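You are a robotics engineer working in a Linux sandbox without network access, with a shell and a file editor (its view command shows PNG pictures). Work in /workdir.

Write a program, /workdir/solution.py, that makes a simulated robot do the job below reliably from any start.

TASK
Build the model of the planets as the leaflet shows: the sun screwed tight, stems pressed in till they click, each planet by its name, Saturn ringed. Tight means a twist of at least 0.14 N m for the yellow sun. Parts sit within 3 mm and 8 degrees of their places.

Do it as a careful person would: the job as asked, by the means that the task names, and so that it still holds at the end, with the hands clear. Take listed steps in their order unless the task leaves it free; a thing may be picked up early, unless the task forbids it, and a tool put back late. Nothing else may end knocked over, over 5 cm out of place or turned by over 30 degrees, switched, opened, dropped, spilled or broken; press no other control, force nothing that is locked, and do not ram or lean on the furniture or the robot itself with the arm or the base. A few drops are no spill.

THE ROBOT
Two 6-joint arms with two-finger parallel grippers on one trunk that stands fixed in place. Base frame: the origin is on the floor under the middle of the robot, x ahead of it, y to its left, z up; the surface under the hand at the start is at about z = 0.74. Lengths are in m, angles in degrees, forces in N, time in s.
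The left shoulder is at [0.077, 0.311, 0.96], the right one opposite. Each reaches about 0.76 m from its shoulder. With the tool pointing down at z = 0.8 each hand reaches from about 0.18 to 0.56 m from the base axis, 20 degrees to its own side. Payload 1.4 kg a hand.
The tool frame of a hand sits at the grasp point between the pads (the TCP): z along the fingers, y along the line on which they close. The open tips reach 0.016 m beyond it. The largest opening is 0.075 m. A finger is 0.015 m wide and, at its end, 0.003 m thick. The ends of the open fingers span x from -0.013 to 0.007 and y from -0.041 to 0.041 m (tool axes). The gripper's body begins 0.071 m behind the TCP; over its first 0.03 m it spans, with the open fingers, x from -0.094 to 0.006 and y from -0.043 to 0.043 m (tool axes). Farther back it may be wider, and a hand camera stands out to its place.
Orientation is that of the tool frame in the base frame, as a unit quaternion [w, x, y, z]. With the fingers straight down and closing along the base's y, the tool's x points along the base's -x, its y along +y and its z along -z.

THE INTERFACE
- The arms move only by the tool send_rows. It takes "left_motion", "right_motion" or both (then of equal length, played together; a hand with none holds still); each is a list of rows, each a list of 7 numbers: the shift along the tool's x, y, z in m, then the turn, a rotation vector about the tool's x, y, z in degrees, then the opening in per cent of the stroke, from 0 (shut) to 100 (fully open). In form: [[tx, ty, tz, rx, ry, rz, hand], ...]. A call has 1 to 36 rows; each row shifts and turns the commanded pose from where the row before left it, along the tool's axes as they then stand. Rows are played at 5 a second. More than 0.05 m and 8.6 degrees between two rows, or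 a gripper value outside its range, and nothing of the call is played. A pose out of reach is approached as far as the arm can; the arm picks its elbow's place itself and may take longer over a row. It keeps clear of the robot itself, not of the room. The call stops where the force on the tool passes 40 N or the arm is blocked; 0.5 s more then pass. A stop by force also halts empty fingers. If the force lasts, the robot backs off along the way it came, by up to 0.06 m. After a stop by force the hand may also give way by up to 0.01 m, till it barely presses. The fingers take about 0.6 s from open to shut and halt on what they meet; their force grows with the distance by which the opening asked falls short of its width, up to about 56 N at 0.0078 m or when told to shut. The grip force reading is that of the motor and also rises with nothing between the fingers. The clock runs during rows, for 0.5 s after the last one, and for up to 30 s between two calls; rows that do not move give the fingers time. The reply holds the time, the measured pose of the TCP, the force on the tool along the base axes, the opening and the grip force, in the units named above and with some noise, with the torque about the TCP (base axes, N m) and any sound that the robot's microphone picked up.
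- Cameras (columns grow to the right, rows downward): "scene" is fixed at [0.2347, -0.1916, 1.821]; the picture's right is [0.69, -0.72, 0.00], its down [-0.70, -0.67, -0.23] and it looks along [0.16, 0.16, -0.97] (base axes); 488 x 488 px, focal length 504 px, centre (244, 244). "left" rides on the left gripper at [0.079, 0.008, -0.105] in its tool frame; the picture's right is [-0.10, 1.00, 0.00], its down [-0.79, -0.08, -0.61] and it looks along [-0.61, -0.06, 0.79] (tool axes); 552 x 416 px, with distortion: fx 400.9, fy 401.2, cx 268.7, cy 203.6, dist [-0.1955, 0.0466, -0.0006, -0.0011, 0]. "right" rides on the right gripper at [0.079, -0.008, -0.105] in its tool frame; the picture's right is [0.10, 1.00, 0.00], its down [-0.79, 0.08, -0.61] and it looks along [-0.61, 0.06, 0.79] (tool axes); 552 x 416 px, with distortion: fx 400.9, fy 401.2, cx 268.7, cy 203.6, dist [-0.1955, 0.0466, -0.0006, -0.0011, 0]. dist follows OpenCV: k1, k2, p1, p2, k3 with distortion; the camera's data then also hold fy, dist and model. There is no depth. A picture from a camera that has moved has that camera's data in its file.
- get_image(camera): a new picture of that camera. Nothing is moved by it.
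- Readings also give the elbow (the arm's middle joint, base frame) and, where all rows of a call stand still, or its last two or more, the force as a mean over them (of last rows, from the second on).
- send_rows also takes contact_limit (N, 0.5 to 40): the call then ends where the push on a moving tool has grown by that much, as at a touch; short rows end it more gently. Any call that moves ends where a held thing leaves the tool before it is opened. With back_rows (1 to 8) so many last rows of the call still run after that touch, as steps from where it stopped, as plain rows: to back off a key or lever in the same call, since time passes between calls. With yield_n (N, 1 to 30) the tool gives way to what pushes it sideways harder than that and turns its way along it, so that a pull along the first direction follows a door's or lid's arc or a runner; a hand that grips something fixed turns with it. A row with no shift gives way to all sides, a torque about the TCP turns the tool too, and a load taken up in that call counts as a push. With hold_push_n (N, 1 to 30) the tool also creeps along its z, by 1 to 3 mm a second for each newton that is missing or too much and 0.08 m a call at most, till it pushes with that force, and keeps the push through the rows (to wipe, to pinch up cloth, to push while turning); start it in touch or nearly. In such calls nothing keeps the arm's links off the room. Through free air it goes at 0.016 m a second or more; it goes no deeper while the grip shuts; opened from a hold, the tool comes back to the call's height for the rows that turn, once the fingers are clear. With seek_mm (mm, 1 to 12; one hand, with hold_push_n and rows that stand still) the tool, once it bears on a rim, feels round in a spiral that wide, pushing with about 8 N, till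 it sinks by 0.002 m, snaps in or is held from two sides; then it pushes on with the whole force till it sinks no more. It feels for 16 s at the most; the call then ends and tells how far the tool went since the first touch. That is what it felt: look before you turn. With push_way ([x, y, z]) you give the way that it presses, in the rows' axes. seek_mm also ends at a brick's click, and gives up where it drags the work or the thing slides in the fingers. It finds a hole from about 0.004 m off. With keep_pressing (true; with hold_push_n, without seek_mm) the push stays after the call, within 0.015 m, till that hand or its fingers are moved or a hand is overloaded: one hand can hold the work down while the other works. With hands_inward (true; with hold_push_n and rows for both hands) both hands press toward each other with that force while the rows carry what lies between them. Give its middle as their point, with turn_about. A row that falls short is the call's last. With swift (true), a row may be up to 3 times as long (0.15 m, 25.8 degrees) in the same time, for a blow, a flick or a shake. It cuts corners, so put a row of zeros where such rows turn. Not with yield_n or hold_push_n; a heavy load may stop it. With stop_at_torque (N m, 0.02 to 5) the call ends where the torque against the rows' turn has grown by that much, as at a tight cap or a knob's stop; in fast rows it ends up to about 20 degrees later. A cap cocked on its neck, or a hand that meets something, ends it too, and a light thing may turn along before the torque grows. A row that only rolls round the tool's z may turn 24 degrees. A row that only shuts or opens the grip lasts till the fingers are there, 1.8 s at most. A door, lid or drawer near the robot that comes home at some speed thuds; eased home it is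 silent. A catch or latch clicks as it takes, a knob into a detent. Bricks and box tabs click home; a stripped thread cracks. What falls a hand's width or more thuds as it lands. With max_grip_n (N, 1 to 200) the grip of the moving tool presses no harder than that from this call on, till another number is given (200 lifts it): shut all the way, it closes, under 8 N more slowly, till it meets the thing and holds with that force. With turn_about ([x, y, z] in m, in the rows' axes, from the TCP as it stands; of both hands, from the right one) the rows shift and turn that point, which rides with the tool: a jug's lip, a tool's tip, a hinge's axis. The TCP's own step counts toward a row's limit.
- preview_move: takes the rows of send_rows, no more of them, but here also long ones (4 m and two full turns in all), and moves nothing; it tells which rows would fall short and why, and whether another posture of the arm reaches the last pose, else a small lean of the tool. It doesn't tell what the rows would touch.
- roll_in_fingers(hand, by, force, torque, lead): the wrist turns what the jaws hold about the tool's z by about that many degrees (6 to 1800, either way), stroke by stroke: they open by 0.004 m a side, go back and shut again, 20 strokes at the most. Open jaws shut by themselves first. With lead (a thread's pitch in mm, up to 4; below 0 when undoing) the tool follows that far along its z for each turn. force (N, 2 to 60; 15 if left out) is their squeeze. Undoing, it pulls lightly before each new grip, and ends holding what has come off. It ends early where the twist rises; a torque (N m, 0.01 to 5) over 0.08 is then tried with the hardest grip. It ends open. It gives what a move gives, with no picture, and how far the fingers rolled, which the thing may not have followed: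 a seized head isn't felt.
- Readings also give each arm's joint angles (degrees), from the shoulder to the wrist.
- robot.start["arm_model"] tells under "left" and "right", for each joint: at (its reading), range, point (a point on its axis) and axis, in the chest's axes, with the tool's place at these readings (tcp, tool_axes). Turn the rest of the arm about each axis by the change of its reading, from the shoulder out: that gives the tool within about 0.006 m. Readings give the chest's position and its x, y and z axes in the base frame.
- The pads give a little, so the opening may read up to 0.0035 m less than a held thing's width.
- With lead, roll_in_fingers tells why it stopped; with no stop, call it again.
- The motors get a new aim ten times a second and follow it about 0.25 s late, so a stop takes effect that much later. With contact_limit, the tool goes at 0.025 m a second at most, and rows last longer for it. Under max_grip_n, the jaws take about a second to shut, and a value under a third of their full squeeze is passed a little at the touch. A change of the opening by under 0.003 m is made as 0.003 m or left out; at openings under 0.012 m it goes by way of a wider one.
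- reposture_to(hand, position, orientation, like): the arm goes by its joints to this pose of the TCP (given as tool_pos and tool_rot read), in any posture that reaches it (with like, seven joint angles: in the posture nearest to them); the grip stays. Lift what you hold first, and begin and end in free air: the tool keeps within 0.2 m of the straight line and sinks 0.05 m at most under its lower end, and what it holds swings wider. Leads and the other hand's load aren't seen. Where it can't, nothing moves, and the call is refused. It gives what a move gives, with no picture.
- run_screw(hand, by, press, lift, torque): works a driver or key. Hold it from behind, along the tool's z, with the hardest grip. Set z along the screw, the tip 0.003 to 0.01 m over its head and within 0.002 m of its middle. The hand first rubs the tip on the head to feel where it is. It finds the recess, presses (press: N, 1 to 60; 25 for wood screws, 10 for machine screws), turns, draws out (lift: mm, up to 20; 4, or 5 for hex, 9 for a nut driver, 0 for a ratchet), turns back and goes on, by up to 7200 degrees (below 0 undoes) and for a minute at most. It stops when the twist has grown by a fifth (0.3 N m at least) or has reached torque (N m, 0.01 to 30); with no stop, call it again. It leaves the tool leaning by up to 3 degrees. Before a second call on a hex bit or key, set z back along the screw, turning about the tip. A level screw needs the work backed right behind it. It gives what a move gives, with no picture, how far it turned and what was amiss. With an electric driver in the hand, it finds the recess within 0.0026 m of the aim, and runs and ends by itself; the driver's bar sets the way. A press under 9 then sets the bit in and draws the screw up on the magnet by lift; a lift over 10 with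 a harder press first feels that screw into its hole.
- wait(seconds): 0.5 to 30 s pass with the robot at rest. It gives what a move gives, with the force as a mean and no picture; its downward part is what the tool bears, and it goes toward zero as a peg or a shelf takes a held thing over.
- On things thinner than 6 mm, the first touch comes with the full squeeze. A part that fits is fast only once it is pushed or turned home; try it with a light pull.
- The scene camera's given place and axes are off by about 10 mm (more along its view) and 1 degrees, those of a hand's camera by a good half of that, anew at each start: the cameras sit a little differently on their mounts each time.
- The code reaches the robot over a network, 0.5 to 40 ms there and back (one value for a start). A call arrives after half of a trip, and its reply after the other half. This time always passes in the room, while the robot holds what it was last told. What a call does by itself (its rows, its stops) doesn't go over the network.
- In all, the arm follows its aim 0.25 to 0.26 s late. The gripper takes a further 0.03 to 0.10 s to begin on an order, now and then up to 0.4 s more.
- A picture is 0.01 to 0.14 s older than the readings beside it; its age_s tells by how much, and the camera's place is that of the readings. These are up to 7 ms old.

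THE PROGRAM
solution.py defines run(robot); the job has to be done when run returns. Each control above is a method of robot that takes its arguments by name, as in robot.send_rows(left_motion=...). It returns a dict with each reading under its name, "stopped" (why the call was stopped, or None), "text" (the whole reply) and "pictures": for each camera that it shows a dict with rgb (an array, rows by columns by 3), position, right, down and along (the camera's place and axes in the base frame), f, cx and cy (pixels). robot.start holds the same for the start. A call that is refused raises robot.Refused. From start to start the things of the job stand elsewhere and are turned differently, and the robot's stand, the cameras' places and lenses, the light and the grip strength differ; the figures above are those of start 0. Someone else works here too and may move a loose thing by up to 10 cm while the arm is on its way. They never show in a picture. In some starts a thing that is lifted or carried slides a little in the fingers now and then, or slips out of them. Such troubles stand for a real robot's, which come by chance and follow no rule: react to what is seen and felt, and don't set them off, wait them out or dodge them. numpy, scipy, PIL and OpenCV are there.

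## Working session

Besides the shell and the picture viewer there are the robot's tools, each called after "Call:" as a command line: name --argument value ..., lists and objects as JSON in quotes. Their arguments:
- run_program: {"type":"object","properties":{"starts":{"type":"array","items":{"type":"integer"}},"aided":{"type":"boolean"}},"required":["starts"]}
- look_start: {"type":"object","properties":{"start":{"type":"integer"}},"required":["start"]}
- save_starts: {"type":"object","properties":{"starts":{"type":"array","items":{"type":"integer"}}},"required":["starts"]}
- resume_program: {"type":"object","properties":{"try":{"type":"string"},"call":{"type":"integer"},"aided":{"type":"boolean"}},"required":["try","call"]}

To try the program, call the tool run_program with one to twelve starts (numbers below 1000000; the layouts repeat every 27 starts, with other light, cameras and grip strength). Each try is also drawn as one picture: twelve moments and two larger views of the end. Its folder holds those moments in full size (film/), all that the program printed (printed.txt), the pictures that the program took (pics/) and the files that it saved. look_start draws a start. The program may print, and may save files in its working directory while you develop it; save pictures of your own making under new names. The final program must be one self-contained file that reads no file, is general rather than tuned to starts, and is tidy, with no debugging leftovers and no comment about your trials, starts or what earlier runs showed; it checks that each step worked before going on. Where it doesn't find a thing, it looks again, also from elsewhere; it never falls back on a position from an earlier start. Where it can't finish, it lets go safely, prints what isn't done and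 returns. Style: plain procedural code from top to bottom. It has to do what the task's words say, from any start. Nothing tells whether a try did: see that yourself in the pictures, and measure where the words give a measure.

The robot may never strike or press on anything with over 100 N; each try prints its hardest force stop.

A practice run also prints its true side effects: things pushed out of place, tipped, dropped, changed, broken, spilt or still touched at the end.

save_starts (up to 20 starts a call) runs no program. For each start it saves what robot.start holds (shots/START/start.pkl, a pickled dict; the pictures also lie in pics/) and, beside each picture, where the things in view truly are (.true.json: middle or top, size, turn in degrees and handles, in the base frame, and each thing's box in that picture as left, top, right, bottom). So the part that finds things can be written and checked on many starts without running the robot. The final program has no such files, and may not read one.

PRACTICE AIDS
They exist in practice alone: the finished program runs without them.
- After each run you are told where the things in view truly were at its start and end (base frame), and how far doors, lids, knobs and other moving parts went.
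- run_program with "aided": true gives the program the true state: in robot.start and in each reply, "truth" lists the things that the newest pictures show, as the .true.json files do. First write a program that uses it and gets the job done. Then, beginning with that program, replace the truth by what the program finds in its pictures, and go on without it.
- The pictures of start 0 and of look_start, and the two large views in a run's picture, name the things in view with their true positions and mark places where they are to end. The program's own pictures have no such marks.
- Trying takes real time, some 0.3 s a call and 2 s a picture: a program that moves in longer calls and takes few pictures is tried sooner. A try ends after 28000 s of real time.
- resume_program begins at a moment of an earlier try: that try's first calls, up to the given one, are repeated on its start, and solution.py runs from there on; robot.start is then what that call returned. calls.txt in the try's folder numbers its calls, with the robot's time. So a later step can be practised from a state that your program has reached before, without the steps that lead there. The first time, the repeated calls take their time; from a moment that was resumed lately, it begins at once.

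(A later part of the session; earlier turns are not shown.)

```bash
cd /workdir/dev; cat m5_grip.py
```

```text
# ------------------------------------------------------------ choosing a pose

PAD_MIDDLE = -0.003
STEEPEST = 54
HULL = np.vstack([BODY, CAMERA])


def room_maps(*without):
    """The relief, widened by three margins."""
    heights = relief(without)
    return [cv2.dilate(heights, disc(margin)) for margin in (0.002, 0.008, 0.016)]


def height_over(heights, points):
    return (points[:, 2] - heights[cells_of(points)]).min()


def clearances(tool, gaps, maps):
    """How far the hand could sink from this pose, with narrow margins and with wide ones."""
    tips, hull = place(tool, np.vstack([finger for gap in gaps for finger in fingers(gap)])), place(tool, HULL)
    return [min(height_over(maps[wide], tips), height_over(maps[wide + 1], hull) - 0.003) for wide in (0, 1)]


def guarded(hand, tool, force, point):
    """Whether the robot, which keeps its commands clear of its trunk, would cut this push short."""
    hull = place(pushing(hand, read_pose(hand, tool), -force * UP, point), HULL)
    return np.any((hull[:, 0] < 0.16) & (hull[:, 2] < SLAB_TOP))


def best_pose(hand, tools, gaps, maps, target, liked_tilt=14, force=0):
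    """The cost and the pose of the best of these tool poses that is in reach, touches nothing
    and can press on the target with this force."""
    options = []
    for tool in tools:
        room = min(joint_room(hand, tool), joint_room(hand, shifted(tool, 0.03 * UP)))
        if room < -8:
            continue
        narrow, wide = clearances(tool, gaps, maps)
        sight = np.linspace(place(tool, [0.079, 0, -0.105]), target, 40)[:-6]
        if narrow > 0:
            roll = wrap(heading_of(tool) - radial(hand, tool[:3, 3]))
            options.append((0.15 * abs(roll) + 12 * (wide < 0) + 12 * (height_over(maps[1], sight) < 0)
                            + 40 * (force and target[0] < 0.36 and guarded(hand, tool, force, target))
                            + 0.4 * abs(tilt_of(tool) - liked_tilt) + 0.5 * max(25 - room, 0), tool))
    for cost, tool in sorted(options, key=lambda option: option[0]):
        if reachable(hand, tool, 4) and reachable(hand, shifted(tool, 0.03 * UP), 2):
            return cost, tool
    return np.inf, None


def close_views(hand, point, headings):
    """Views of a point along each of these headings that is in reach, from as near as there is room."""
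    maps = room_maps()
    for heading in headings:
        for distance in (0.16, 0.2, 0.25):
            tools = [viewpoint(point, heading, tilt, distance) for tilt in range(0, 41, 10)]
            tools = [tool for tool in tools if clearances(tool, [STROKE], maps)[1] > 0.008]
            tool = best_pose(hand, tools, [STROKE], maps, point, liked_tilt=0)[1]
            if tool is not None:
                travel(hand, tool)
                yield look(hand)
                break


def all_round(hand, point, tilt, held):
    return [tool_pose(point, radial(hand, point) + roll, tilt, held) for roll in range(-110, 111, 10)]


def grip_of(part, tilt):
    """The height on the part at which the fingers take it, and that point in the tool frame."""
    if part.kind in STEM_BODY:
        return STEM_BODY[part.kind] - 0.009, np.array([PAD_MIDDLE, 0, 0.009])
    sink = 0.009 if part.kind == 'ring' else min(-part.shape.bottom - 0.0015, 0.013)
    beyond_middle = (sink - 0.008 * np.sin(np.radians(abs(tilt)))) / np.cos(np.radians(tilt))
    return 0.0, np.array([PAD_MIDDLE, 0, 0.016 - np.clip(beyond_middle, 0.003, 0.010)])


def gaps_for(part):
    """The fingers' gap when they hold this part, and when they pass it."""
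    return 2 * part.shape.radius, min(2 * part.shape.radius + 0.014, STROKE)


def seating_force(part):
    return 26 if part.kind in STEM_BODY else 10


def plan_transfer(part, seat, without=()):
    """The hand and the pose with which to take a standing part so that it can be set on `seat`.
    If the part leans, the fingers are to straighten it."""
    take_maps, set_maps = room_maps(part), room_maps(part, *without)
    for hand in sorted(HANDS, key=lambda hand: norm((part.frame[:3, 3] - shoulder(hand))[:2])):
        plans = []
        for tilt in range(0, 46, 5):
            height, held = grip_of(part, tilt)
            here, there = place(part.frame, height * UP), seat + height * UP
            tools = [tool for tool in all_round(hand, here, tilt, held)
                     if abs(part.frame[:3, 2] @ level(heading_of(tool))) < 0.12]
            cost, tool = best_pose(hand, tools, gaps_for(part), take_maps, here)
            if tool is not None:
                cost += best_pose(hand, all_round(hand, there, tilt, held), gaps_for(part), set_maps, seat,
                                  force=seating_force(part))[0]
                plans.append((cost, tool))
        cost, tool = min(plans, key=lambda plan: plan[0], default=(np.inf, None))
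        if cost < np.inf:
            return hand, tool
    raise Failed(f'no hand can bring the {part.kind} part to its place')


# --------------------------------------------------------- taking and holding

def carry(hand):
    """Move the held part's pose along with the tool."""
    part, tool = S.held[hand], tool_now(hand)
    way = tool @ inverse(part.carrier)
    turn = np.kron(np.eye(2), way[:3, :3])
    part.frame, part.doubt, part.carrier = way @ part.frame, turn @ part.doubt @ turn.T, tool
    return part


def play_in_fingers(hand, turn, shift):
    """The covariance of a slip: turns about the tool's axes and shifts along them."""
    axes = np.kron(np.eye(2), tool_now(hand)[:3, :3])
    return axes @ spread_of(turn, shift) @ axes.T


def check_hold(hand):
    part = carry(hand)
    if gap_now(hand) < 2 * part.shape.radius - 0.009:
        raise Failed(f'the {part.kind} part slipped out of the fingers')
    return part


def watch(hand):
    """A new view, from which the held part's pose in the fingers is brought up to date."""
    view, part = look(hand), check_hold(hand)
    slip = play_in_fingers(hand, (0.01, 0.1, 0.01), (0.001, 0.0003, 0.001)) + spread_of(0, (0, 0, 0.004))
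    fit, slid = [refit(view, part, part.doubt + play) for play in (play_in_fingers(hand, 0.001, 0.0001), slip)]
    if fit is None or slid is not None and slid.quality > fit.quality + 0.12:
        fit = slid
    if fit is not None:
        part.frame, part.doubt = fit.frame, fit.doubt
    return view


def relax(hand):
    """Take back the push that the command has built up."""
    follow(hand, [reading(hand)], 0.01, rest=1)


def locate(view, part):
    """Bring the pose of a part or a hole up to date from this view, by way of what it stands on."""
    if part.kind == 'rack hole':
        return see_racks(view, part)
    seen = part.state == 'placed' and see_board(view)
    if seen:
        pin(part, part.spot)
    return track(view, part) or seen


def come_to(hand, part, tool, opening, heights):
    """Bring the open fingers down to `tool`, which is kept in its place on the part as
    views on the way show it. Returns the pose that they came to."""
    planned, offset, seen = middle_of(part), tool[:3, 3] - middle_of(part), gleams(part)
    S.opening[hand] = opening
    travel(hand, shifted(tool, heights[0] * UP))
    for height in heights[1:] + (0,):
        seen += locate(look(hand), part)
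        if not seen or norm(middle_of(part) - planned) > 0.014:
            raise Failed(f'the {part.kind} part is not where it was')
        tool = pose(tool[:3, :3], middle_of(part) + offset)
        if not move(hand, shifted(tool, height * UP), 0.008):
            raise Failed(f'the hand was stopped on its way to the {part.kind} part')
        settle(hand, shifted(tool, height * UP), 0.001 if height == 0 else 0.002, 3)
    return tool


def take(hand, part, tool, gaps, force):
    """Come down on the part and shut the fingers on it. As their motion shakes the arm,
    it is put right once more when they are nearly there."""
    tool = come_to(hand, part, shifted(tool, -0.0015 * UP), gaps[1], (0.05, 0.02))
    grip(hand, gaps[0] + 0.005)
    settle(hand, tool, 0.0007, 4)
    grip(hand, 0, force)
    send(hand, [np.zeros(6)] * 2)
    if abs(gap_now(hand) + 0.001 - gaps[0]) > 0.004:
        raise Failed(f'the {part.kind} part was missed')
    part.state, part.carrier, part.tilt, S.held[hand] = 'held', tool_now(hand), tilt_of(tool), part
    across = part.carrier[:3, 1]
    if part.kind in STEM_BODY and gaps[0] < 0.013:
        part.frame = turned(part.frame, (across @ part.frame[:3, 2]) * np.cross(across, part.frame[:3, 2]), middle_of(part))
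    part.frame = shifted(part.frame, across * (across @ (part.carrier[:3, 3] - middle_of(part))))
    part.doubt = part.doubt + play_in_fingers(hand, 0.01, (0.0003, 0.0005, 0.0003))
    rise(hand, 0.04)


def let_go(hand):
    """Open the fingers just clear of the part."""
    part = carry(hand)
    part.state, part.seen_from, S.held[hand] = 'loose', None, None
    part.doubt = part.doubt + spread_of(0.02, 0.001)
    grip(hand, gap_now(hand) + 0.015)
    return part


def rise(hand, height):
    """Go straight up, as far as the reach allows."""
    tool = tool_now(hand)
    while height > 0.01 and not reachable(hand, shifted(tool, height * UP), 0.5):
        height -= 0.005
    return move(hand, shifted(tool, height * UP), 0.008)


# -------------------------------------------------------------------- fitting

# Places round a seat at which a part is tried: millimetres, and degrees from the camera's line of sight.
TRIES = [(0, 0), (0, 0), (1.5, 0), (1.5, 180), (1.5, 90), (1.5, 270), (3, 0), (3, 180),
         (2.7, 45), (2.7, 135), (2.7, 225), (2.7, 315), (4.5, 0), (4.5, 180)]


def tool_over(hand, point, heading=None):
    """The tool pose that holds its part at this point, as upright as the camera's room allows."""
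    part, tool = carry(hand), tool_now(hand)
    tool = axis_pose(point, UP) @ inverse(axis_pose(part.frame[:3, 3], part.frame[:3, 2])) @ tool
    tool = turned(tool, np.radians(max(tilt_of(tool) - STEEPEST, 0)) * tool[:3, 1], point)
    if heading is not None:
        tool = turned(tool, np.radians(heading - heading_of(tool)) * UP, point)
    return tool


def bring(hand, target, seat_height):
    """Carry the held part high over its seat on `target`, see that this is still there, and come nearer."""
    for _ in range(3):
        part, seat = check_hold(hand), target.frame[:3, 3] + seat_height * UP
        tools = [tool_over(hand, seat, radial(hand, seat) + roll) for roll in range(-110, 111, 10)]
        tool = best_pose(hand, tools, gaps_for(part), room_maps(target), seat + part.shape.bottom * UP,
                         force=seating_force(part))[1]
        if tool is None:
            break
        height = max(TRAVEL_HEIGHT, relief().max() + tool[2, 3] - seat[2] - part.shape.bottom + 0.03)
        if target.state == 'placed':
            lookout = viewpoint(target.frame[:3, 3], heading_of(tool), 0, 0.3)
            travel(hand, raised(hand, lookout, height), height)
            if not see_board(watch(hand)):
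                find_board(hand)
            pin(target, target.spot)
        if norm(target.frame[:3, 3] + seat_height * UP - seat) < 0.008:
            return travel(hand, shifted(tool, 0.045 * UP), height)
    raise Failed(f'the {S.held[hand].kind} part cannot be brought to its place')


def foot_of(part):
    return place(part.frame, part.shape.bottom * UP)


def miss_of(hand, target, height):
    """The way from the held part's foot to the point at this height over the target."""
    return target.frame[:3, 3] + height * UP - foot_of(carry(hand))


def at_ease(hand):
    """The command under which the tool stays where it is and presses on nothing."""
    return shifted(S.ease, reading(hand)[:3, 3])


def sight(hand, target):
    """Measure the held part and its target in a new view; False if it doesn't show the target."""
    return locate(watch(hand), target)


def hover(hand, target, rim):
    """Bring the held part down, upright, till its foot is close over the rim of its seat."""
    seen = 0
    for height in (0.025, 0.011):
        seen += sight(hand, target)
        if not seen and height < 0.02:
            raise Failed(f'the place for the {S.held[hand].kind} part is not in sight')
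        tool = tool_over(hand, target.frame[:3, 3] + (rim + height - S.held[hand].shape.bottom) * UP)
        follow(hand, [read_pose(hand, tool) @ inverse(reading(hand)) @ S.command[hand]], 0.005, rest=1)


def steer(hand, target, rim, offset=0):
    """Lower the foot to the rim in short steps, each of which centres it better, and note
    by how much the command leads the tool in free air."""
    leads, close = [], 0
    for step in range(24):
        if step % 3 == 0:
            sight(hand, target)
        miss = miss_of(hand, target, rim) + offset
        close += miss[2] > -0.0025
        if not close or not leads:
            leads.append(S.command[hand][:3, 3] - reading(hand)[:3, 3])
        if miss[2] > -0.0003 or close > 5:
            break
        wide = norm(miss[:2]) > 0.0007 - 0.3 * miss[2]
        nudge(hand, np.r_[np.clip(0.6 * miss[:2], -0.003, 0.003), 0 if wide else -0.002])
    S.ease = pose(S.command[hand][:3, :3], np.mean(leads, 0))


def push(hand, base, force, sway=0.0):
    """From the command `base`, press the held part down with this force, and with
    a sideways force that circles and grows to `sway`."""
    foot = base[:3, 3] + foot_of(carry(hand)) - tool_now(hand)[:3, 3]
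    steps = np.arange(34 if sway else 1)
    sideways = np.interp(steps, [0, 1, 29, 33], [0, 0.3 * sway, sway, 0])[:, None] * level(36 * steps)
    return follow(hand, [pushing(hand, base, side - force * UP, foot) for side in sideways],
                  0.014 if sway else 0.006, rest=1)


def has_sunk(hand, target, rim, depth, offset):
    """Follow the held part as it gives way, and tell whether it has sunk this deep into its seat."""
    if 0.003 < miss_of(hand, target, rim)[2] < depth + 0.001:
        push(hand, at_ease(hand), 4)
    sight(hand, target)
    miss = miss_of(hand, target, rim)
    return miss[2] > depth and norm((miss + offset / 2)[:2]) < max(0.6 * depth, 0.002) + norm(offset) / 2


def insert(hand, target, rim, depth):
    """Bring the held part's foot to this depth under the rim of its seat, trying round the seat if need be."""
    S.heard = ''
    hover(hand, target, rim)
    heading = heading_of(tool_now(hand))
    for distance, angle in TRIES:
        offset = 0.001 * distance * level(heading + angle)
        steer(hand, target, rim, offset)
        base = at_ease(hand)
        if norm((miss_of(hand, target, rim) + offset)[:2]) < 0.002:
            for force, sway in ((4, 0), (5, 3 if target.state == 'placed' else 1.5)):
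                push(hand, base, force, sway)
                if has_sunk(hand, target, rim, depth, offset):
                    return
        follow(hand, [at_ease(hand), shifted(base, 0.011 * UP)], 0.005, rest=1)
    raise Failed(f'the {S.held[hand].kind} part did not go into its place')


def ease_off(hand):
    follow(hand, [at_ease(hand)], 0.006, rest=1)


def seat_part(hand, target, rim, depth, pushes):
    """Press the held part on into its seat, with one of these pushes after the other, till it is this deep."""
    for force, sway in pushes:
        push(hand, at_ease(hand), force, sway)
        sight(hand, target)
        if miss_of(hand, target, rim)[2] > depth:
            break
    deep = miss_of(hand, target, rim)[2] > depth - 0.001
    ease_off(hand)
    if not deep:
        raise Failed(f'the {S.held[hand].kind} part did not go all the way into its place')


def press_home(hand):
    """Press the held part down, harder and harder, till it clicks; False if it doesn't."""
    for force in (4, 5):
        push(hand, at_ease(hand), force)
    base, foot = at_ease(hand), foot_of(carry(hand))
    for force in range(8, 33, 3):
        if clicked() or not push(hand, base, force) or norm((foot_of(carry(hand)) - foot)[:2]) > 0.006:
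            break
    follow(hand, [base], 0.006, rest=1)
    return clicked()


def clicked():
    return 'snap' in S.heard or 'click' in S.heard
```

```bash
cd /workdir/dev; cat m6_lying.py m7_build.py
```

```text
# --------------------------------------------------------------- a lying stem

SLANTS = (-35, -32)
SLANT_GRIP = 0.021


def tip_hold(tilt):
    """The point of the tool that holds the axis of a lying stem, with the fingertips just off the floor."""
    return np.array([PAD_MIDDLE + 0.00012 * tilt, 0, 0.0108 + 0.00007 * abs(tilt)])


def slant_pick(hand, point, heading, maps):
    """The pose that takes a lying stem at this point of its axis, leaning toward its foot; or None."""
    tools = [tool_pose(point, heading, tilt, tip_hold(tilt)) for tilt in SLANTS]
    return best_pose(hand, tools, (0.012, 0.026), maps, point, liked_tilt=SLANTS[0])[1]


def clear_spots(hand, near, maps):
    """Places on the bare table, the best first, where a stem that lies across the arm's way
    can be taken from both ends."""
    free = ndimage.distance_transform_edt(maps[0] < TABLE + 0.002) * CELL
    spots = [shoulder(hand) * [1, 1, 0] + reach * level(angle) + (TABLE + 0.006) * UP
             for reach in np.arange(0.22, 0.43, 0.02) for angle in range(-70, 71, 5)]
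    for spot in sorted(spots, key=lambda spot: 0.1 * norm(spot - near) - min(free[cells_of(spot)], 0.08)):
        if free[cells_of(spot)] > 0.04 and all(
                slant_pick(hand, spot, radial(hand, spot) + side, maps) is not None for side in (-90, 90)):
            yield spot


def put_down(hand, rolls):
    """Set what the hand holds gently on a clear place of the table, leaning as it was taken."""
    part, now, maps = carry(hand), tool_now(hand), room_maps()
    middle = middle_of(part)
    leaning = turned(now, np.radians(tilt_of(now) - part.tilt) * now[:3, 1], middle)
    lowest = place(leaning, np.vstack([place(inverse(now) @ part.frame, part.shape.skin), FINGER]))[:, 2].min()
    for spot, roll in ((spot, roll) for spot in clear_spots(hand, middle, maps) for roll in rolls):
        tool = turned(leaning, np.radians(radial(hand, spot) + roll - heading_of(leaning)) * UP, middle)
        tool = shifted(tool, np.r_[(spot - middle)[:2], TABLE + 0.0005 - lowest])
        if reachable(hand, tool, 4) and clearances(tool, gaps_for(part), maps)[0] > -0.002:
            travel(hand, shifted(tool, 0.015 * UP))
            move(hand, tool, 0.004)
            settle(hand, tool, 0.0015, 3)
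            let_go(hand)
            return rise(hand, 0.03)
    raise Failed('there is no clear place on the table')


def lying_grips(hand, stem):
    """The poses and widths with which to take a stem where it lies, the best first: across its body,
    across a pin, with the fingertips over a rim, or end to end. Beside a rim the hand keeps
    to one side, and at worst the slanted back of a finger may brush it."""
    middle, maps, plans = middle_of(stem), room_maps(stem), []
    half, length = STEM_BODY[stem.kind] / 2, stem.shape.top - stem.shape.bottom
    ways = [(300 * abs(shift), 0, 0.012, shift, 0) for shift in (0, -0.006, 0.006, -0.012, 0.012)]
    ways += [(10, 0, 0.0055, half + 0.011, 0), (16, 0, 0.0055, -half - 0.016, 0)]
    ways += [(14, 0, 0.012, 0, 0.006)] * int(floor_at(middle) == TRAY_FLOOR)
    ways += [(30, 90, length, shift, 0) for shift in (0, 0.003) if length < STROKE - 0.01]
    for penalty, turn, width, shift, lift in ways:
        options = []
        for extra, aside, brush in ((0, 0, 0), (4, 0.003, 0), (4, -0.003, 0), (12, 0.003, 0.008), (12, -0.003, 0.008)):
            tools = [tool_pose(middle + shift * level(heading) + aside * level(heading + 90) + lift * UP,
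                               heading, tilt, tip_hold(tilt))
                     for heading in bearing(stem.frame[:3, 2]) + turn + np.array([0, 180])
                     for tilt in range(-10, 31, 10) if abs(tilt * shift) < 0.13]
            cost, tool = best_pose(hand, tools, [width + 0.01 - brush, width - brush], maps, middle, liked_tilt=0)
            options.append((cost + penalty + extra, tool, width))
        plans.append(min(options, key=lambda option: option[0]))
    return [plan[1:] for plan in sorted(plans, key=lambda plan: plan[0]) if plan[0] < np.inf]


def lay_out(hand, stem):
    """Move a lying stem to a clear place, across the arm's way."""
    grips = lying_grips(hand, stem)
    if not grips:
        raise Failed('the loose stem cannot be taken where it lies')
    tool, width = grips[S.setbacks % min(len(grips), 3)]
    take(hand, stem, tool, (width, width + 0.01), 20)
    across = np.copysign(90, wrap(heading_of(tool) - radial(hand, tool[:3, 3])))
    put_down(hand, [0] if width > 0.012 else [across, -across])
    forget(stem)
    return search(stem.kind)


def examine(hand, stem):
    """Measure a lying stem from its sides. True if its pins, of which the foot is the longer, can be told apart."""
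    middle, axis = middle_of(stem), stem.frame[:3, 2]
    guesses = [new_part(stem.kind, axis_pose(middle - STEM_BODY[stem.kind] / 2 * way, way), 0.05, 0.003)
               for way in (axis, -axis)]
    S.opening[hand] = STROKE
    views = list(close_views(hand, middle, bearing(axis) + np.array([60, 90, 120, -120, -90, -60])))
    forget(stem)
    worths = [sum(track(view, guess) * guess.quality for view in views) for guess in guesses]
    if max(worths) == 0:
        raise Failed('the loose stem is not where it was')
    vars(stem).update(vars(guesses[np.argmax(worths)]))
    if abs(lean_of(stem.frame) - 90) < 5:
        stem.frame = shifted(stem.frame, (floor_at(middle_of(stem)) + 0.006 - middle_of(stem)[2]) * UP)
    S.parts.append(stem)
    return min(worths) < 0.9 * max(worths)


def take_slanted(hand, stem, tool):
    """Take a stem from the table with the fingertips on it, which tells how the stem lies in the fingers."""
    take(hand, stem, shifted(tool, -0.0005 * UP), gaps_for(stem), 200)
    held, up = inverse(stem.carrier) @ stem.frame, stem.carrier[2, :3]
    lift = (FINGER @ up).min() + stem.shape.radius + 0.0005 - held[:3, 3] @ up
    stem.frame = stem.carrier @ axis_pose(held[:3, 3] + lift * up, unit(np.cross(up, [0, -1, 0])))
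    stem.doubt = spread_of(0.01, (0.0015, 0.0015, 0.0005))


def take_lying(hand, stem):
    """Take a lying stem with the fingers leaning far toward its foot."""
    for _ in range(3):
        if examine(hand, stem) and floor_at(middle_of(stem)) == TABLE and lean_of(stem.frame) < 93:
            point = place(stem.frame, SLANT_GRIP * UP)
            tool = slant_pick(hand, point, bearing(stem.frame[:3, 2]), room_maps(stem))
            if tool is not None:
                return take_slanted(hand, stem, tool)
        stem = lay_out(hand, stem)
    raise Failed('the loose stem could not be taken')


def empty_rack_hole(hand, kind, tilt, height):
    """The empty hole of this kind's rack that has the most room for a hand that leans so at this height."""
    maps, plans = room_maps(), []
    for index in range(len(RACK_HOLES) if S.tray is not None else 0):
        point = rack_hole(kind, index)[:3, 3]
        if all(part.state == 'held' or norm((middle_of(part) - point)[:2]) > 0.015 for part in S.parts):
            tools = all_round(hand, point + height * UP, tilt, tip_hold(SLANTS[0]))
            plans.append((best_pose(hand, tools, (0.012, 0.026), maps, point)[0] + 3 * index, index))
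    cost, index = min(plans, default=(np.inf, None))
    if cost == np.inf:
        raise Failed('there is no free hole in the racks')
    return new_part('rack hole', rack_hole(kind, index), 0.01, 0.003)


def put_in_rack(hand, hole):
    bring(hand, hole, 0)
    hole.doubt, hole.seen_from = spread_of(0.01, (0.005, 0.005, 0.003)), None
    insert(hand, hole, 0, 0.006)
    seat_part(hand, hole, 0, 0.009, [(5, 0), (5, 1.5), (7, 2), (9, 2)])
    stem = let_go(hand)
    rise(hand, 0.035)
    stem.frame, stem.doubt, stem.state = axis_pose(hole.frame[:3, 3], UP), spread_of(0.03, 0.002), 'racked'


def stand_up(stem):
    """Stand a lying stem in its rack, from where it can be taken like the others."""
    hand = 'left'
    use(hand)
    hole = empty_rack_hole(hand, stem.kind, STEEPEST, SLANT_GRIP)
    views = close_views(hand, hole.frame[:3, 3], radial(hand, hole.frame[:3, 3]) + np.array([0, -45, 45]))
    if not any(hole_is_empty(view, hole) for view in views):
        raise Failed('the rack is not where it was')
    take_lying(hand, stem)
    put_in_rack(hand, hole)


# ------------------------------------------------------------------- building

def next_part(kind):
    """A part of this kind that is yet to be built in."""
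    parts = [part for state in ('racked', 'loose') for part in S.parts if (part.kind, part.state) == (kind, state)]
    S.wanted = parts[0] if parts else search(kind)
    return S.wanted


def fetch(kind, target, seat_height):
    """Take a part of this kind and carry it to a place over its seat on `target`; returns the hand."""
    part = next_part(kind)
    if kind in STEM_BODY and part.state == 'loose':
        stand_up(part)
        part = next_part(kind)
    hand, tool = plan_transfer(part, target.frame[:3, 3] + seat_height * UP, [target])
    use(hand)
    take(hand, part, tool, gaps_for(part), 20 if kind == 'ring' else 200)
    watch(hand)
    bring(hand, target, seat_height)
    return hand


def shows(view, part):
    """Whether this view shows the part in its place on the board."""
    doubt = 0.0015 if see_board(view) else 0.0035
    probe = new_part(part.kind, part.frame, 0.03, doubt, 'placed')
    return track(view, probe) and norm((probe.frame - part.frame)[:3, 3]) < 2 * doubt and lean_of(probe.frame) < 7


def confirm(hand, name, views=()):
    """Check in these views, or else in new ones, that this part is in its place; forget it if it isn't."""
    part = S.placed[name]
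    close = close_views(hand, middle_of(part), radial(hand, middle_of(part)) + np.array([0, 50, -50, 95, -95]))
    wide = views_of(hand, (middle_of(part) + S.board[:3, 3]) / 2, [(0, 10, 0.28), (60, 10, 0.28), (-60, 10, 0.28)])
    if not any(shows(view, part) for view in chain(views, close, wide)):
        forget(S.placed.pop(name))
        raise Failed(f'{name} is not in its place')


def leave(hand, name, spot):
    """Let go of the held part at this spot of the board, lift the hand and check that the part stays."""
    S.placed[name] = pin(let_go(hand), spot)
    rise(hand, 0.035)
    confirm(hand, name, [look(hand)])


def set_stem(name, kind):
    target = pin(new_part('hole', np.eye(4)), hole(name))
    hand = fetch(kind, target, 0)
    insert(hand, target, 0, 0.0065)
    if not press_home(hand):
        raise Failed(f'the stem for {name} did not click')
    leave(hand, name + ' stem', hole(name))


def set_planet(name):
    stem = S.placed[name + ' stem']
    seat = STEM_BODY[stem.kind] - SHAPES[name].bottom
    hand = fetch(name, stem, seat)
    insert(hand, stem, stem.shape.top, 0.0055)
    seat_part(hand, stem, stem.shape.top, 0.0065, [(8, 0), (8, 2), (12, 0), (16, 0)])
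    leave(hand, name, stem.spot + seat * UP)


def set_ring():
    saturn = S.placed['Saturn']
    hand = fetch('ring', saturn, 0.002)
    hover(hand, saturn, 0.008)
    steer(hand, saturn, 0.006)
    seat_part(hand, saturn, 0, -0.0015, [(2.5, 0), (3, 1.5), (4, 2)])
    leave(hand, 'ring', saturn.spot + 0.002 * UP)


def set_sun():
    post = S.placed['post']
    hand = fetch('sun', post, SUN_LOOSE)
    insert(hand, post, post.shape.top, 0.003)
    seat_part(hand, post, post.shape.top, 0.0035, [(5, 0), (5, 2)])
    leave(hand, 'loose sun', POST + SUN_LOOSE * UP)


# ----------------------------------------------------------- screwing the sun

def round_sun(hand, sun, roll):
    """The pose of the upright hand round the sun."""
    centre = sun.frame[:3, 3]
    return tool_pose(centre, radial(hand, centre) + roll, 0, (PAD_MIDDLE, 0, 0.004))


def roll_round(hand, sun, first, last, rest=0):
    """Roll the hand about the sun's axis; returns the torque against a clockwise turn."""
    rolls = np.linspace(first, last, 2 + int(abs(last - first) / 6.5))
    if not follow_on(hand, [read_pose(hand, round_sun(hand, sun, roll)) for roll in rolls], rest):
        raise Failed('the hand was stopped at the sun')
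    return S.reply[hand + '_ft_torque'][2]


def measure_sun(hand, sun):
    """Bring the sun's height on its post up to date from a new view."""
    view = look(hand)
    probe = new_part('sun', sun.frame, 0.01, 0.003, 'placed')
    before = sun.frame[:3, 3]
    if see_board(view) and track(view, probe):
        height = place(inverse(S.board), probe.frame[:3, 3])[2]
        pin(sun, POST + np.clip(height, SUN_TIGHT, SUN_LOOSE) * UP)
    if norm(sun.frame[:3, 3] - before) > 0.008:
        raise Failed('the sun is not where it was')


def take_sun(hand, sun, first, last, force):
    """Roll the open hand back from `first` to `last` and shut it on the sun, pressing a little."""
    roll_round(hand, sun, first, last, 1)
    measure_sun(hand, sun)
    settle(hand, round_sun(hand, sun, last), 0.001, 3)
    grip(hand, 0, force)
    if abs(gap_now(hand) - 2 * sun.shape.radius) > 0.005:
        raise Failed('the sun was missed')
    nudge(hand, -0.002 * UP)


def release_sun(hand):
    relax(hand)
    grip(hand, 0.072)


def turn_sun(hand, sun, first, last, step, limit):
    """Turn the held sun step by step till the torque passes the limit. Returns the last roll and the torques."""
    roll, torques = first, []
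    while abs(last - roll) > 0.5 and max(torques, default=0) < limit:
        start, roll = roll, roll + np.clip(last - roll, -step, step)
        torques.append(roll_round(hand, sun, start, roll, 2 * (step < 5)))
    release_sun(hand)
    return roll, torques


def screw_sun():
    """Run the sun down in a grip that slips at its seat, then tighten it to twice the torque asked."""
    fresh = 'loose sun' not in S.placed
    if fresh:
        set_sun()
    sun = S.placed['loose sun']
    hand = max(HANDS, key=lambda hand: min(joint_room(hand, round_sun(hand, sun, roll)) for roll in (-60, 0, 60)))
    use(hand)
    if not fresh:
        confirm(hand, 'loose sun')
    come_to(hand, sun, round_sun(hand, sun, 0), 0.072, (0.05, 0.02))
    pin(sun, sun.spot)
    roll, running = 0, [0.07] * 3
    for _ in range(22):
        take_sun(hand, sun, roll, 105, 8)
        free = np.median(running)
        roll, torques = turn_sun(hand, sun, 105, -105, 30, free + 0.12)
        running += torques
        if torques[-1] < free + 0.12:
            continue
        start = max(roll, -40)
        take_sun(hand, sun, roll, start, 25)
        if sun.spot[2] > SUN_TIGHT + 0.003:
            roll = turn_sun(hand, sun, start, 105, 210, np.inf)[0]
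            continue
        roll, torques = turn_sun(hand, sun, start, start - 45, 1.2, free + 0.28)
        if torques[-1] >= free + 0.28:
            rise(hand, 0.05)
            S.placed['sun'] = pin(S.placed.pop('loose sun'), POST + SUN_TIGHT * UP)
            return
    raise Failed('the sun did not come tight')
```

```bash
cd /workdir/dev; cat m4_table.py m8_begin.py
```

```text
# ------------------------------------------------------------------ the table

CELL = 0.002
GRID = np.stack(np.meshgrid(np.arange(0.1, 0.8, CELL), np.arange(-0.66, 0.7, CELL), 0, indexing='ij'), -1)[:, :, 0]
SLAB_FRONT, SLAB_TOP, CLUTTER_TOP = 0.17, 0.855, 0.79


def cells_of(points):
    index = np.round((points[..., :2] - GRID[0, 0, :2]) / CELL).astype(int)
    return tuple(np.moveaxis(np.clip(index, 0, np.array(GRID.shape[:2]) - 1), -1, 0))


def disc(radius):
    size = 2 * round(radius / CELL) + 1
    return cv2.getStructuringElement(cv2.MORPH_ELLIPSE, (size, size))


def beyond(frame, half, points=GRID):
    """How far these points lie outside a flat rectangle."""
    return (np.abs(place(inverse(frame), points)[..., :2]) - half).max(-1)


def chart(view):
    """Enter in the table's map where this view shows bare wood, and where a tray or the board."""
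    wood = tinted(view, TINTS['wood'])
    flat = wood | tinted(view, TINTS['tray']) | (view.blue > 0.2) & (view.rgb[..., 1] < 0.75 * view.rgb[..., 2])
    for known, image, height in ((S.bare, wood, TABLE), (S.low, flat, TRAY_RIM)):
        points = GRID + height * UP
        near = norm(points - view.camera[:3, 3]) < 0.5
        pixels = project(view, points[near])
        known[near] |= in_picture(view, pixels) & (sample(np.uint8(image) * unhidden(view, 1.0, S.parts), pixels) > 0)


def floor_at(points):
    """The height on which a part would rest at these places."""
    height = np.where(cv2.blur(np.float32(S.bare), (35, 35))[cells_of(points)] > 0.4, TABLE, TRAY_FLOOR)
    if S.tray is not None:
        out = beyond(S.tray, TRAY_HALF, points)
        height = np.select([out < 0, out < 0.03], [TRAY_FLOOR, TABLE], height)
    return np.where(beyond(S.board, BOARD_HALF, points) < 0, BOARD_TOP, height)


def ground():
    """The heights of the table and of what stands on it, but for the board and the parts."""
    S.bare |= beyond(flattened(S.board), BOARD_HALF) < 0.01
    for part in S.parts:
        if part.state == 'loose' and floor_at(middle_of(part)) == TABLE:
            spots = np.zeros(S.bare.shape, np.uint8)
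            spots[cells_of(place(part.frame, part.shape.skin))] = 1
            S.bare |= cv2.dilate(spots, disc(0.012)) > 0
    covered = cv2.morphologyEx(np.uint8(~S.bare), cv2.MORPH_OPEN, disc(0.006))
    heights = np.float32(np.where(covered, TRAY_RIM, TABLE))
    heights[cv2.erode(covered, disc(0.01)) > 0] = TRAY_FLOOR
    heights[cv2.morphologyEx(np.uint8(~S.low & ~S.bare), cv2.MORPH_OPEN, disc(0.04)) > 0] = CLUTTER_TOP
    if S.tray is not None:
        out, (x, y, _) = beyond(S.tray, TRAY_HALF), np.moveaxis(place(inverse(S.tray), GRID), -1, 0)
        heights[out < 0.015] = TABLE
        heights[out < 0] = TRAY_RIM
        heights[out < -0.005] = TRAY_FLOOR
        for row in RACKS.values():
            heights[(np.abs(y - row) < 0.01) & (x > RACK_HOLES[0] - 0.014) & (x < RACK_HOLES[-1] + 0.014)] = RACK_TOP
        cross = np.sort(np.abs([x - RING_SEAT[0], y - RING_SEAT[1]]), 0)
        heights[(cross[0] < 0.004) & (cross[1] < 0.035)] = 0.753
    heights[GRID[..., 0] < SLAB_FRONT] = SLAB_TOP
    return heights


def relief(without=()):
    """The heights of everything that stands on the table, but for these parts."""
    heights = ground()
    heights[beyond(flattened(S.board), BOARD_HALF) < 0] = BOARD_TOP
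    for part in S.parts:
        if part.state != 'held' and not any(part is other for other in without):
            points = place(part.frame, part.shape.skin)
            np.maximum.at(heights, cells_of(points), points[:, 2])
    return heights


def rack_hole(kind, index):
    return axis_pose(place(S.tray, [RACK_HOLES[index], RACKS[kind], 0]), UP)


def tray_pattern(cell):
    """The tray of the stems from above: grey, but for the ring and the sun, with wood round it."""
    steps = np.arange(-round(0.18 / cell), round(0.18 / cell) + 1) * cell
    points = np.stack(np.meshgrid(steps, steps), -1)
    out = (np.abs(points) - TRAY_HALF).max(-1)
    pattern = np.where(out < 0, 1, -1.0 * (out < 0.014))
    pattern[np.minimum(norm(points - RING_SEAT), norm(points - SUN_SEAT)) < 0.029] = -1
    return np.float32(pattern),


def match_tray(view, middle, reach, yaws, cell):
    image = (1.0 * tinted(view, TINTS['tray']) - tinted(view, TINTS['wood'])) * unhidden(view)
    return match_patterns(view, view.camera, [image], tray_pattern(cell), np.r_[middle[:2], TRAY_FLOOR],
                          reach, yaws, cell)


def still_needed(kind):
    """How many parts of this kind are neither built in nor known."""
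    return (4 if kind in STEM_BODY else 1) - sum(part.kind == kind for part in S.parts)


def racked_stem(views, kind, seat, shift, leans):
    """The stem that these views show on this seat, with one of these leans, and how well they show it."""
    options = []
    for lean in leans:
        stems = [new_part(kind, axis_pose(seat, unit(UP + lean)), 0.01 + norm(lean) / 3, (shift, shift, 0.0015), 'racked')
                 for _ in views]
        worths = [track(view, stem) * stem.quality * stem.in_sight for view, stem in zip(views, stems)]
        options.append((stems[np.argmax(worths)], sum(worths) * (max(worths) > 0.5)))
    return max(options, key=lambda option: option[1])


def read_rack(views, kind, shift):
    """Note the stems that the views show in this kind's rack. Returns the places of its holes, as far as seen."""
    places = {}
    for index in range(len(RACK_HOLES)):
        seat = rack_hole(kind, index)
        holes = [new_part('rack hole', seat, 0.01, (shift, shift, 0.0015)) for _ in views]
        holes = [hole for view, hole in zip(views, holes) if hole_is_empty(view, hole)]
        stem, worth = racked_stem(views, kind, seat[:3, 3], shift, [0 * UP])
        if not holes and not worth:
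            stem, worth = racked_stem(views, kind, seat[:3, 3], 0.002, 0.3 * level(np.arange(0, 360, 45)))
            worth *= worth > 1
        if worth > len(holes) and still_needed(kind) > 0:
            S.parts.append(stem)
            places[index] = stem.frame[:3, 3]
        elif holes:
            places[index] = holes[0].frame[:3, 3]
    return places


def hole_is_empty(view, hole):
    """Whether the view shows this hole of a rack as a round dark spot, whose pose it then has."""
    points = hole.frame[:3, 3] + 0.001 * np.moveaxis(np.mgrid[-8:9, -8:9, :1], 0, -1)[:, :, 0]
    patch = cv2.blur(sample(view.bright, project(view, points)), (5, 5))
    dark = changed(hole, frame=axis_pose(points.reshape(-1, 3)[patch.argmin()], UP))
    if patch.min() > 0.6 * np.median(patch) or not track(view, dark) or dark.quality < 0.8:
        return False
    vars(hole).update(vars(dark))
    return True


def see_racks(view, hole):
    """Bring the pose of this hole of a rack up to date from the dark spots of all empty ones;
    False if none of them is seen."""
    here = hole.frame[:3, 3]
    seats = np.array([rack_hole(kind, index)[:3, 3] for kind in RACKS for index in range(len(RACK_HOLES))])
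    seats -= seats[norm(seats - here).argmin()]
    dark = view.bright < 0.8 * cv2.morphologyEx(view.bright, cv2.MORPH_CLOSE, np.ones((1, 31)))
    _, _, boxes, spots = cv2.connectedComponentsWithStats(np.uint8(dark))
    distances = norm(here + seats - view.camera[:3, 3])
    widths = 0.007 * view.focal[0] / distances
    ends = project(view, here + seats)[:, None] + widths[:, None, None] * np.array([[-0.3, 0], [0.3, 0]])
    shown = [sample(unhidden(view, distance + 0.01, S.parts), pair) for distance, pair in zip(distances, ends)]
    clear = (in_picture(view, ends, 8) * shown).all(1)
    alike = clear[:, None] & (np.abs(np.log(boxes[:, 2] / widths[:, None])) < 0.4) & (boxes[:, 3] < 1.3 * boxes[:, 2])
    root = np.linalg.cholesky(doubts_about(view, hole)[0][3:, 3:] + 0.0007 ** 2 * np.eye(3))

    def moved(x):
        return project(view, here + root @ x[3:] + seats @ rot(0.02 * x[:3]).T)

    def fit_from(pairs):
        x = np.zeros(6)
        for reach in (14, 7, 3, 2):
            x, _, covariance = solve(lambda x: (moved(x)[pairs[:, 0]] - spots[pairs[:, 1]]).ravel() / 0.6,
                                     x, np.ones(6), reach)
            pairs = np.argwhere(alike & (norm(moved(x)[:, None] - spots) < reach))
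        return len(pairs) - x @ x / 12, x, covariance

    firsts = np.argwhere(alike & (norm(moved(np.zeros(6))[:, None] - spots) < 40))
    worth, x, covariance = max(map(fit_from, firsts[:, None]), key=lambda fit: fit[0], default=(0, None, None))
    if worth < 0.5:
        return False
    hole.frame, hole.seen_from = shifted(hole.frame, root @ x[3:]), view.camera
    hole.doubt[3:, 3:] = root @ covariance[3:, 3:] @ root.T
    return True


def survey_views(hand, places):
    """Views of these places on the table, as far as they are in reach."""
    for x, y, roll in places:
        target = np.array([x, y, TRAY_FLOOR])
        yield from views_of(hand, target, [(roll, 0 if x < 0.55 else 10, 0.29)])


def find_tray(views):
    """Find the tray of the stems, where it was or in these views, and look at it closely for
    the stems in its racks. Returns the close views."""
    matches = [match_tray(view, np.array([0.5, 0.3]), 0.24, np.arange(0, 360, 6), 0.006) for view in views]
    guesses = [flat_pose(x, y, yaw + flip) for _, x, y, yaw in sorted(matches, reverse=True)[:2] for flip in (0, 180)]
    for guess in [S.tray] * (S.tray is not None) + guesses:
        close = list(survey_views('left', [(*place(guess, [-0.05, 0, 0])[:2], roll) for roll in (-35, 0, 35)]))
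        yaws = bearing(guess[:3, 0]) + np.arange(-8, 8.1)
        _, x, y, yaw = max(match_tray(view, guess[:3, 3], 0.04, yaws, 0.002) for view in close or views)
        S.tray = flat_pose(x, y, yaw, RACK_TOP)
        places = read_rack(close, 'long', 0.004)
        if len(places) > 2:
            found = np.array(list(places.values()))
            yaw = bearing(found[-1] - found[0])
            seats = np.array([[RACK_HOLES[index], RACKS['long'], 0] for index in places])
            S.tray = flat_pose(*(found - seats @ rot(np.radians(yaw) * UP).T).mean(0)[:2], yaw, RACK_TOP)
            read_rack(close, 'short', 0.002)
            return close
        S.parts = [part for part in S.parts if part.state != 'racked']
    S.tray = None
    if any(still_needed(kind) for kind in ROWS):
        raise Failed('the tray of the stems was not found')
    return []


def survey(hand):
    """Views of this hand's half of the table."""
    places = [(0.28, 0.1), (0.28, 0.27), (0.3, 0.44), (0.45, 0.46), (0.45, 0.31), (0.44, 0.15),
              (0.58, 0.14), (0.6, 0.29), (0.58, 0.44)]
    return survey_views(hand, [(x, SIDE[hand] * y, 0) for x, y in places])


def adopt(views, kind):
    """Add to the known parts the loose one of this kind that these views show best."""
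    part = max(filter(None, (spot(view, kind) for view in views)), key=lambda part: part.quality, default=None)
    if part is not None:
        part.doubt = part.doubt + spread_of(0, 0.002)
        S.parts.append(part)
    return part


def forget(part):
    S.parts = [other for other in S.parts if other is not part]
    S.last_seen[part.kind] = middle_of(part)


def search(kind):
    """Look for a loose part round the place where it was, or where its like are, then all over the table."""
    like = [middle_of(part) for part in S.parts if (part.kind in HOLES) == (kind in HOLES) and part.state != 'placed']
    near = S.last_seen.get(kind, np.mean(like or [S.board[:3, 3]], 0))
    hands = sorted(HANDS, key=lambda hand: norm((near - shoulder(hand))[:2]))
    around = [(*near[:2], roll) for roll in (0, 40, -40)]
    around += [(*(near + 0.11 * level(angle))[:2], 0) for angle in (180, 90, 0, 270)]
    for hand, views in ((hands[0], survey_views(hands[0], around)), (hands[0], survey(hands[0])),
                        (hands[1], survey(hands[1]))):
        use(hand)
        S.opening[hand] = STROKE
        for view in views:
            part = adopt([view], kind)
            chart(view)
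            if part is not None:
                return part
    raise Failed(f'the {kind} part was not found')


# -------------------------------------------------------------------- the job

def begin(robot):
    S.robot, S.reply, S.heard = robot, robot.start, ''
    S.command = {hand: reading(hand) for hand in HANDS}
    S.opening = {hand: STROKE for hand in HANDS}
    S.held = {hand: None for hand in HANDS}
    S.errors = {hand: np.zeros(len(ERROR_SPREAD)) for hand in HANDS}
    S.mount, S.cast = {}, {}
    for hand in HANDS:
        picture = robot.start['pictures'][hand]
        u, _, v = np.linalg.svd(np.array([picture['right'], picture['down'], picture['along']]).T)
        S.mount[hand] = inverse(reading(hand)) @ pose(u @ v, picture['position'])
    S.views, S.sightings, S.fingertips, S.epoch = [], [], {}, 0
    S.board, S.board_seen_from, S.tray = flat_pose(0.46, 0.07, 0), None, None
    S.placed = {'post': pin(new_part('post', np.eye(4)), POST)}
    S.parts, S.last_seen, S.wanted, S.setbacks, S.hand = [], {}, None, 0, 'left'


def survey_with(hand):
    """Views of the board and of this hand's half of the table. The first time, they calibrate the hand."""
    use(hand)
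    S.opening[hand] = STROKE
    if hand in S.fingertips:
        S.views.append(find_board(hand))
    else:
        calibrate(hand)
    views = list(survey(hand))
    S.views += views
    if hand not in S.fingertips:
        S.fingertips[hand] = views[0], fingertip_pixels([view for view in S.views if view.hand == hand])
        fit_errors()
    return views


def take_stock():
    """Find the board and the parts that are not built in, and map the table."""
    for part in [part for part in S.parts if part.state != 'placed']:
        forget(part)
    S.bare, S.low = np.zeros(GRID.shape[:2], bool), np.zeros(GRID.shape[:2], bool)
    right, left = survey_with('right'), survey_with('left')
    S.parts = [pin(S.placed['post'], POST)] + [part for part in S.parts if part.kind != 'post']
    close, kinds = find_tray(left), ['sun', 'ring', *ROWS, *HOLES]
    for kind in kinds:
        for _ in range(still_needed(kind)):
            if kind in HOLES:
                adopt(right, kind)
            elif kind in ROWS or not adopt(close, kind):
                adopt(close + left, kind)
    for view in S.views + close:
        chart(view)
    S.views.clear()
    for kind in kinds:
        with suppress(Failed):
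            for _ in range(still_needed(kind)):
                search(kind)


def set_aside(hand):
    """Put what the hand holds where it can be taken again: a stem in its rack, else on the table."""
    part = S.held[hand]
    if part.kind in STEM_BODY and lean_of(part.frame) < 20 and part.tilt > SLANTS[-1] / 2:
        try:
            tool = tool_now(hand)
            return put_in_rack(hand, empty_rack_hole(hand, part.kind, tilt_of(tool), (tool - part.frame)[2, 3]))
        except Failed:
            rise(hand, 0.04)
    put_down(hand, [0, 90, -90])


def free_hands():
    """Lift the hands clear, and empty them."""
    for hand in HANDS:
        relax(hand)
        if S.held[hand] is not None and gap_now(hand) < 0.003:
            let_go(hand)
        if S.held[hand] is None:
            grip(hand, max(S.opening[hand], gap_now(hand) + 0.012))
        rise(hand, 0.04 * (tool_now(hand)[2, 3] < 0.88))
        if S.held[hand] is not None:
            set_aside(hand)


def persist(step, *arguments):
    """Do a step. After a setback look anew, in turn for its part and at everything, and try again."""
    for attempt in range(8):
        try:
            if attempt:
                free_hands()
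                if S.wanted is not None and S.wanted.state == 'loose':
                    forget(S.wanted)
                if attempt % 2 == 0 and step is not take_stock:
                    take_stock()
                    bring_board_near()
            step(*arguments)
            return True
        except (Failed, S.robot.Refused, ValueError) as setback:
            S.setbacks += 1
            print('Setback:', setback)
    return False


def steps():
    """The leaflet's steps in their order: what each one places, on what, and how."""
    yield 'sun', 'post', screw_sun
    for kind, names in ROWS.items():
        for name in names:
            yield name + ' stem', 'post', set_stem, name, kind
    for name in ROWS['long']:
        yield name, name + ' stem', set_planet, name
    yield 'ring', 'Saturn', set_ring
    for name in ROWS['short']:
        yield name, name + ' stem', set_planet, name


def inspect():
    """Look the model over once more; parts that are not in their places are forgotten."""
    hand = 'right'
    use(hand)
    S.opening[hand] = STROKE
    views = list(views_of(hand, S.board[:3, 3], [(0, 15, 0.3), (45, 15, 0.28), (-45, 15, 0.28)]))
    for name in ('ring', *HOLES):
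        if name in S.placed:
            confirm(hand, name, views)


def undone():
    return [name for name, *_ in steps() if name not in S.placed]


def leave_table():
    free_hands()
    for hand in HANDS:
        park(hand)


def run(robot):
    begin(robot)
    if persist(take_stock):
        persist(bring_board_near)
        for _ in range(2):
            for name, base, *step in steps():
                if name not in S.placed and base in S.placed and not persist(*step):
                    persist(free_hands)
            persist(inspect)
            if not undone():
                break
    if not persist(leave_table):
        print('The hands could not be cleared.')
    print('Not done: ' + ', '.join(undone()) if undone() else 'The model is built.')
```

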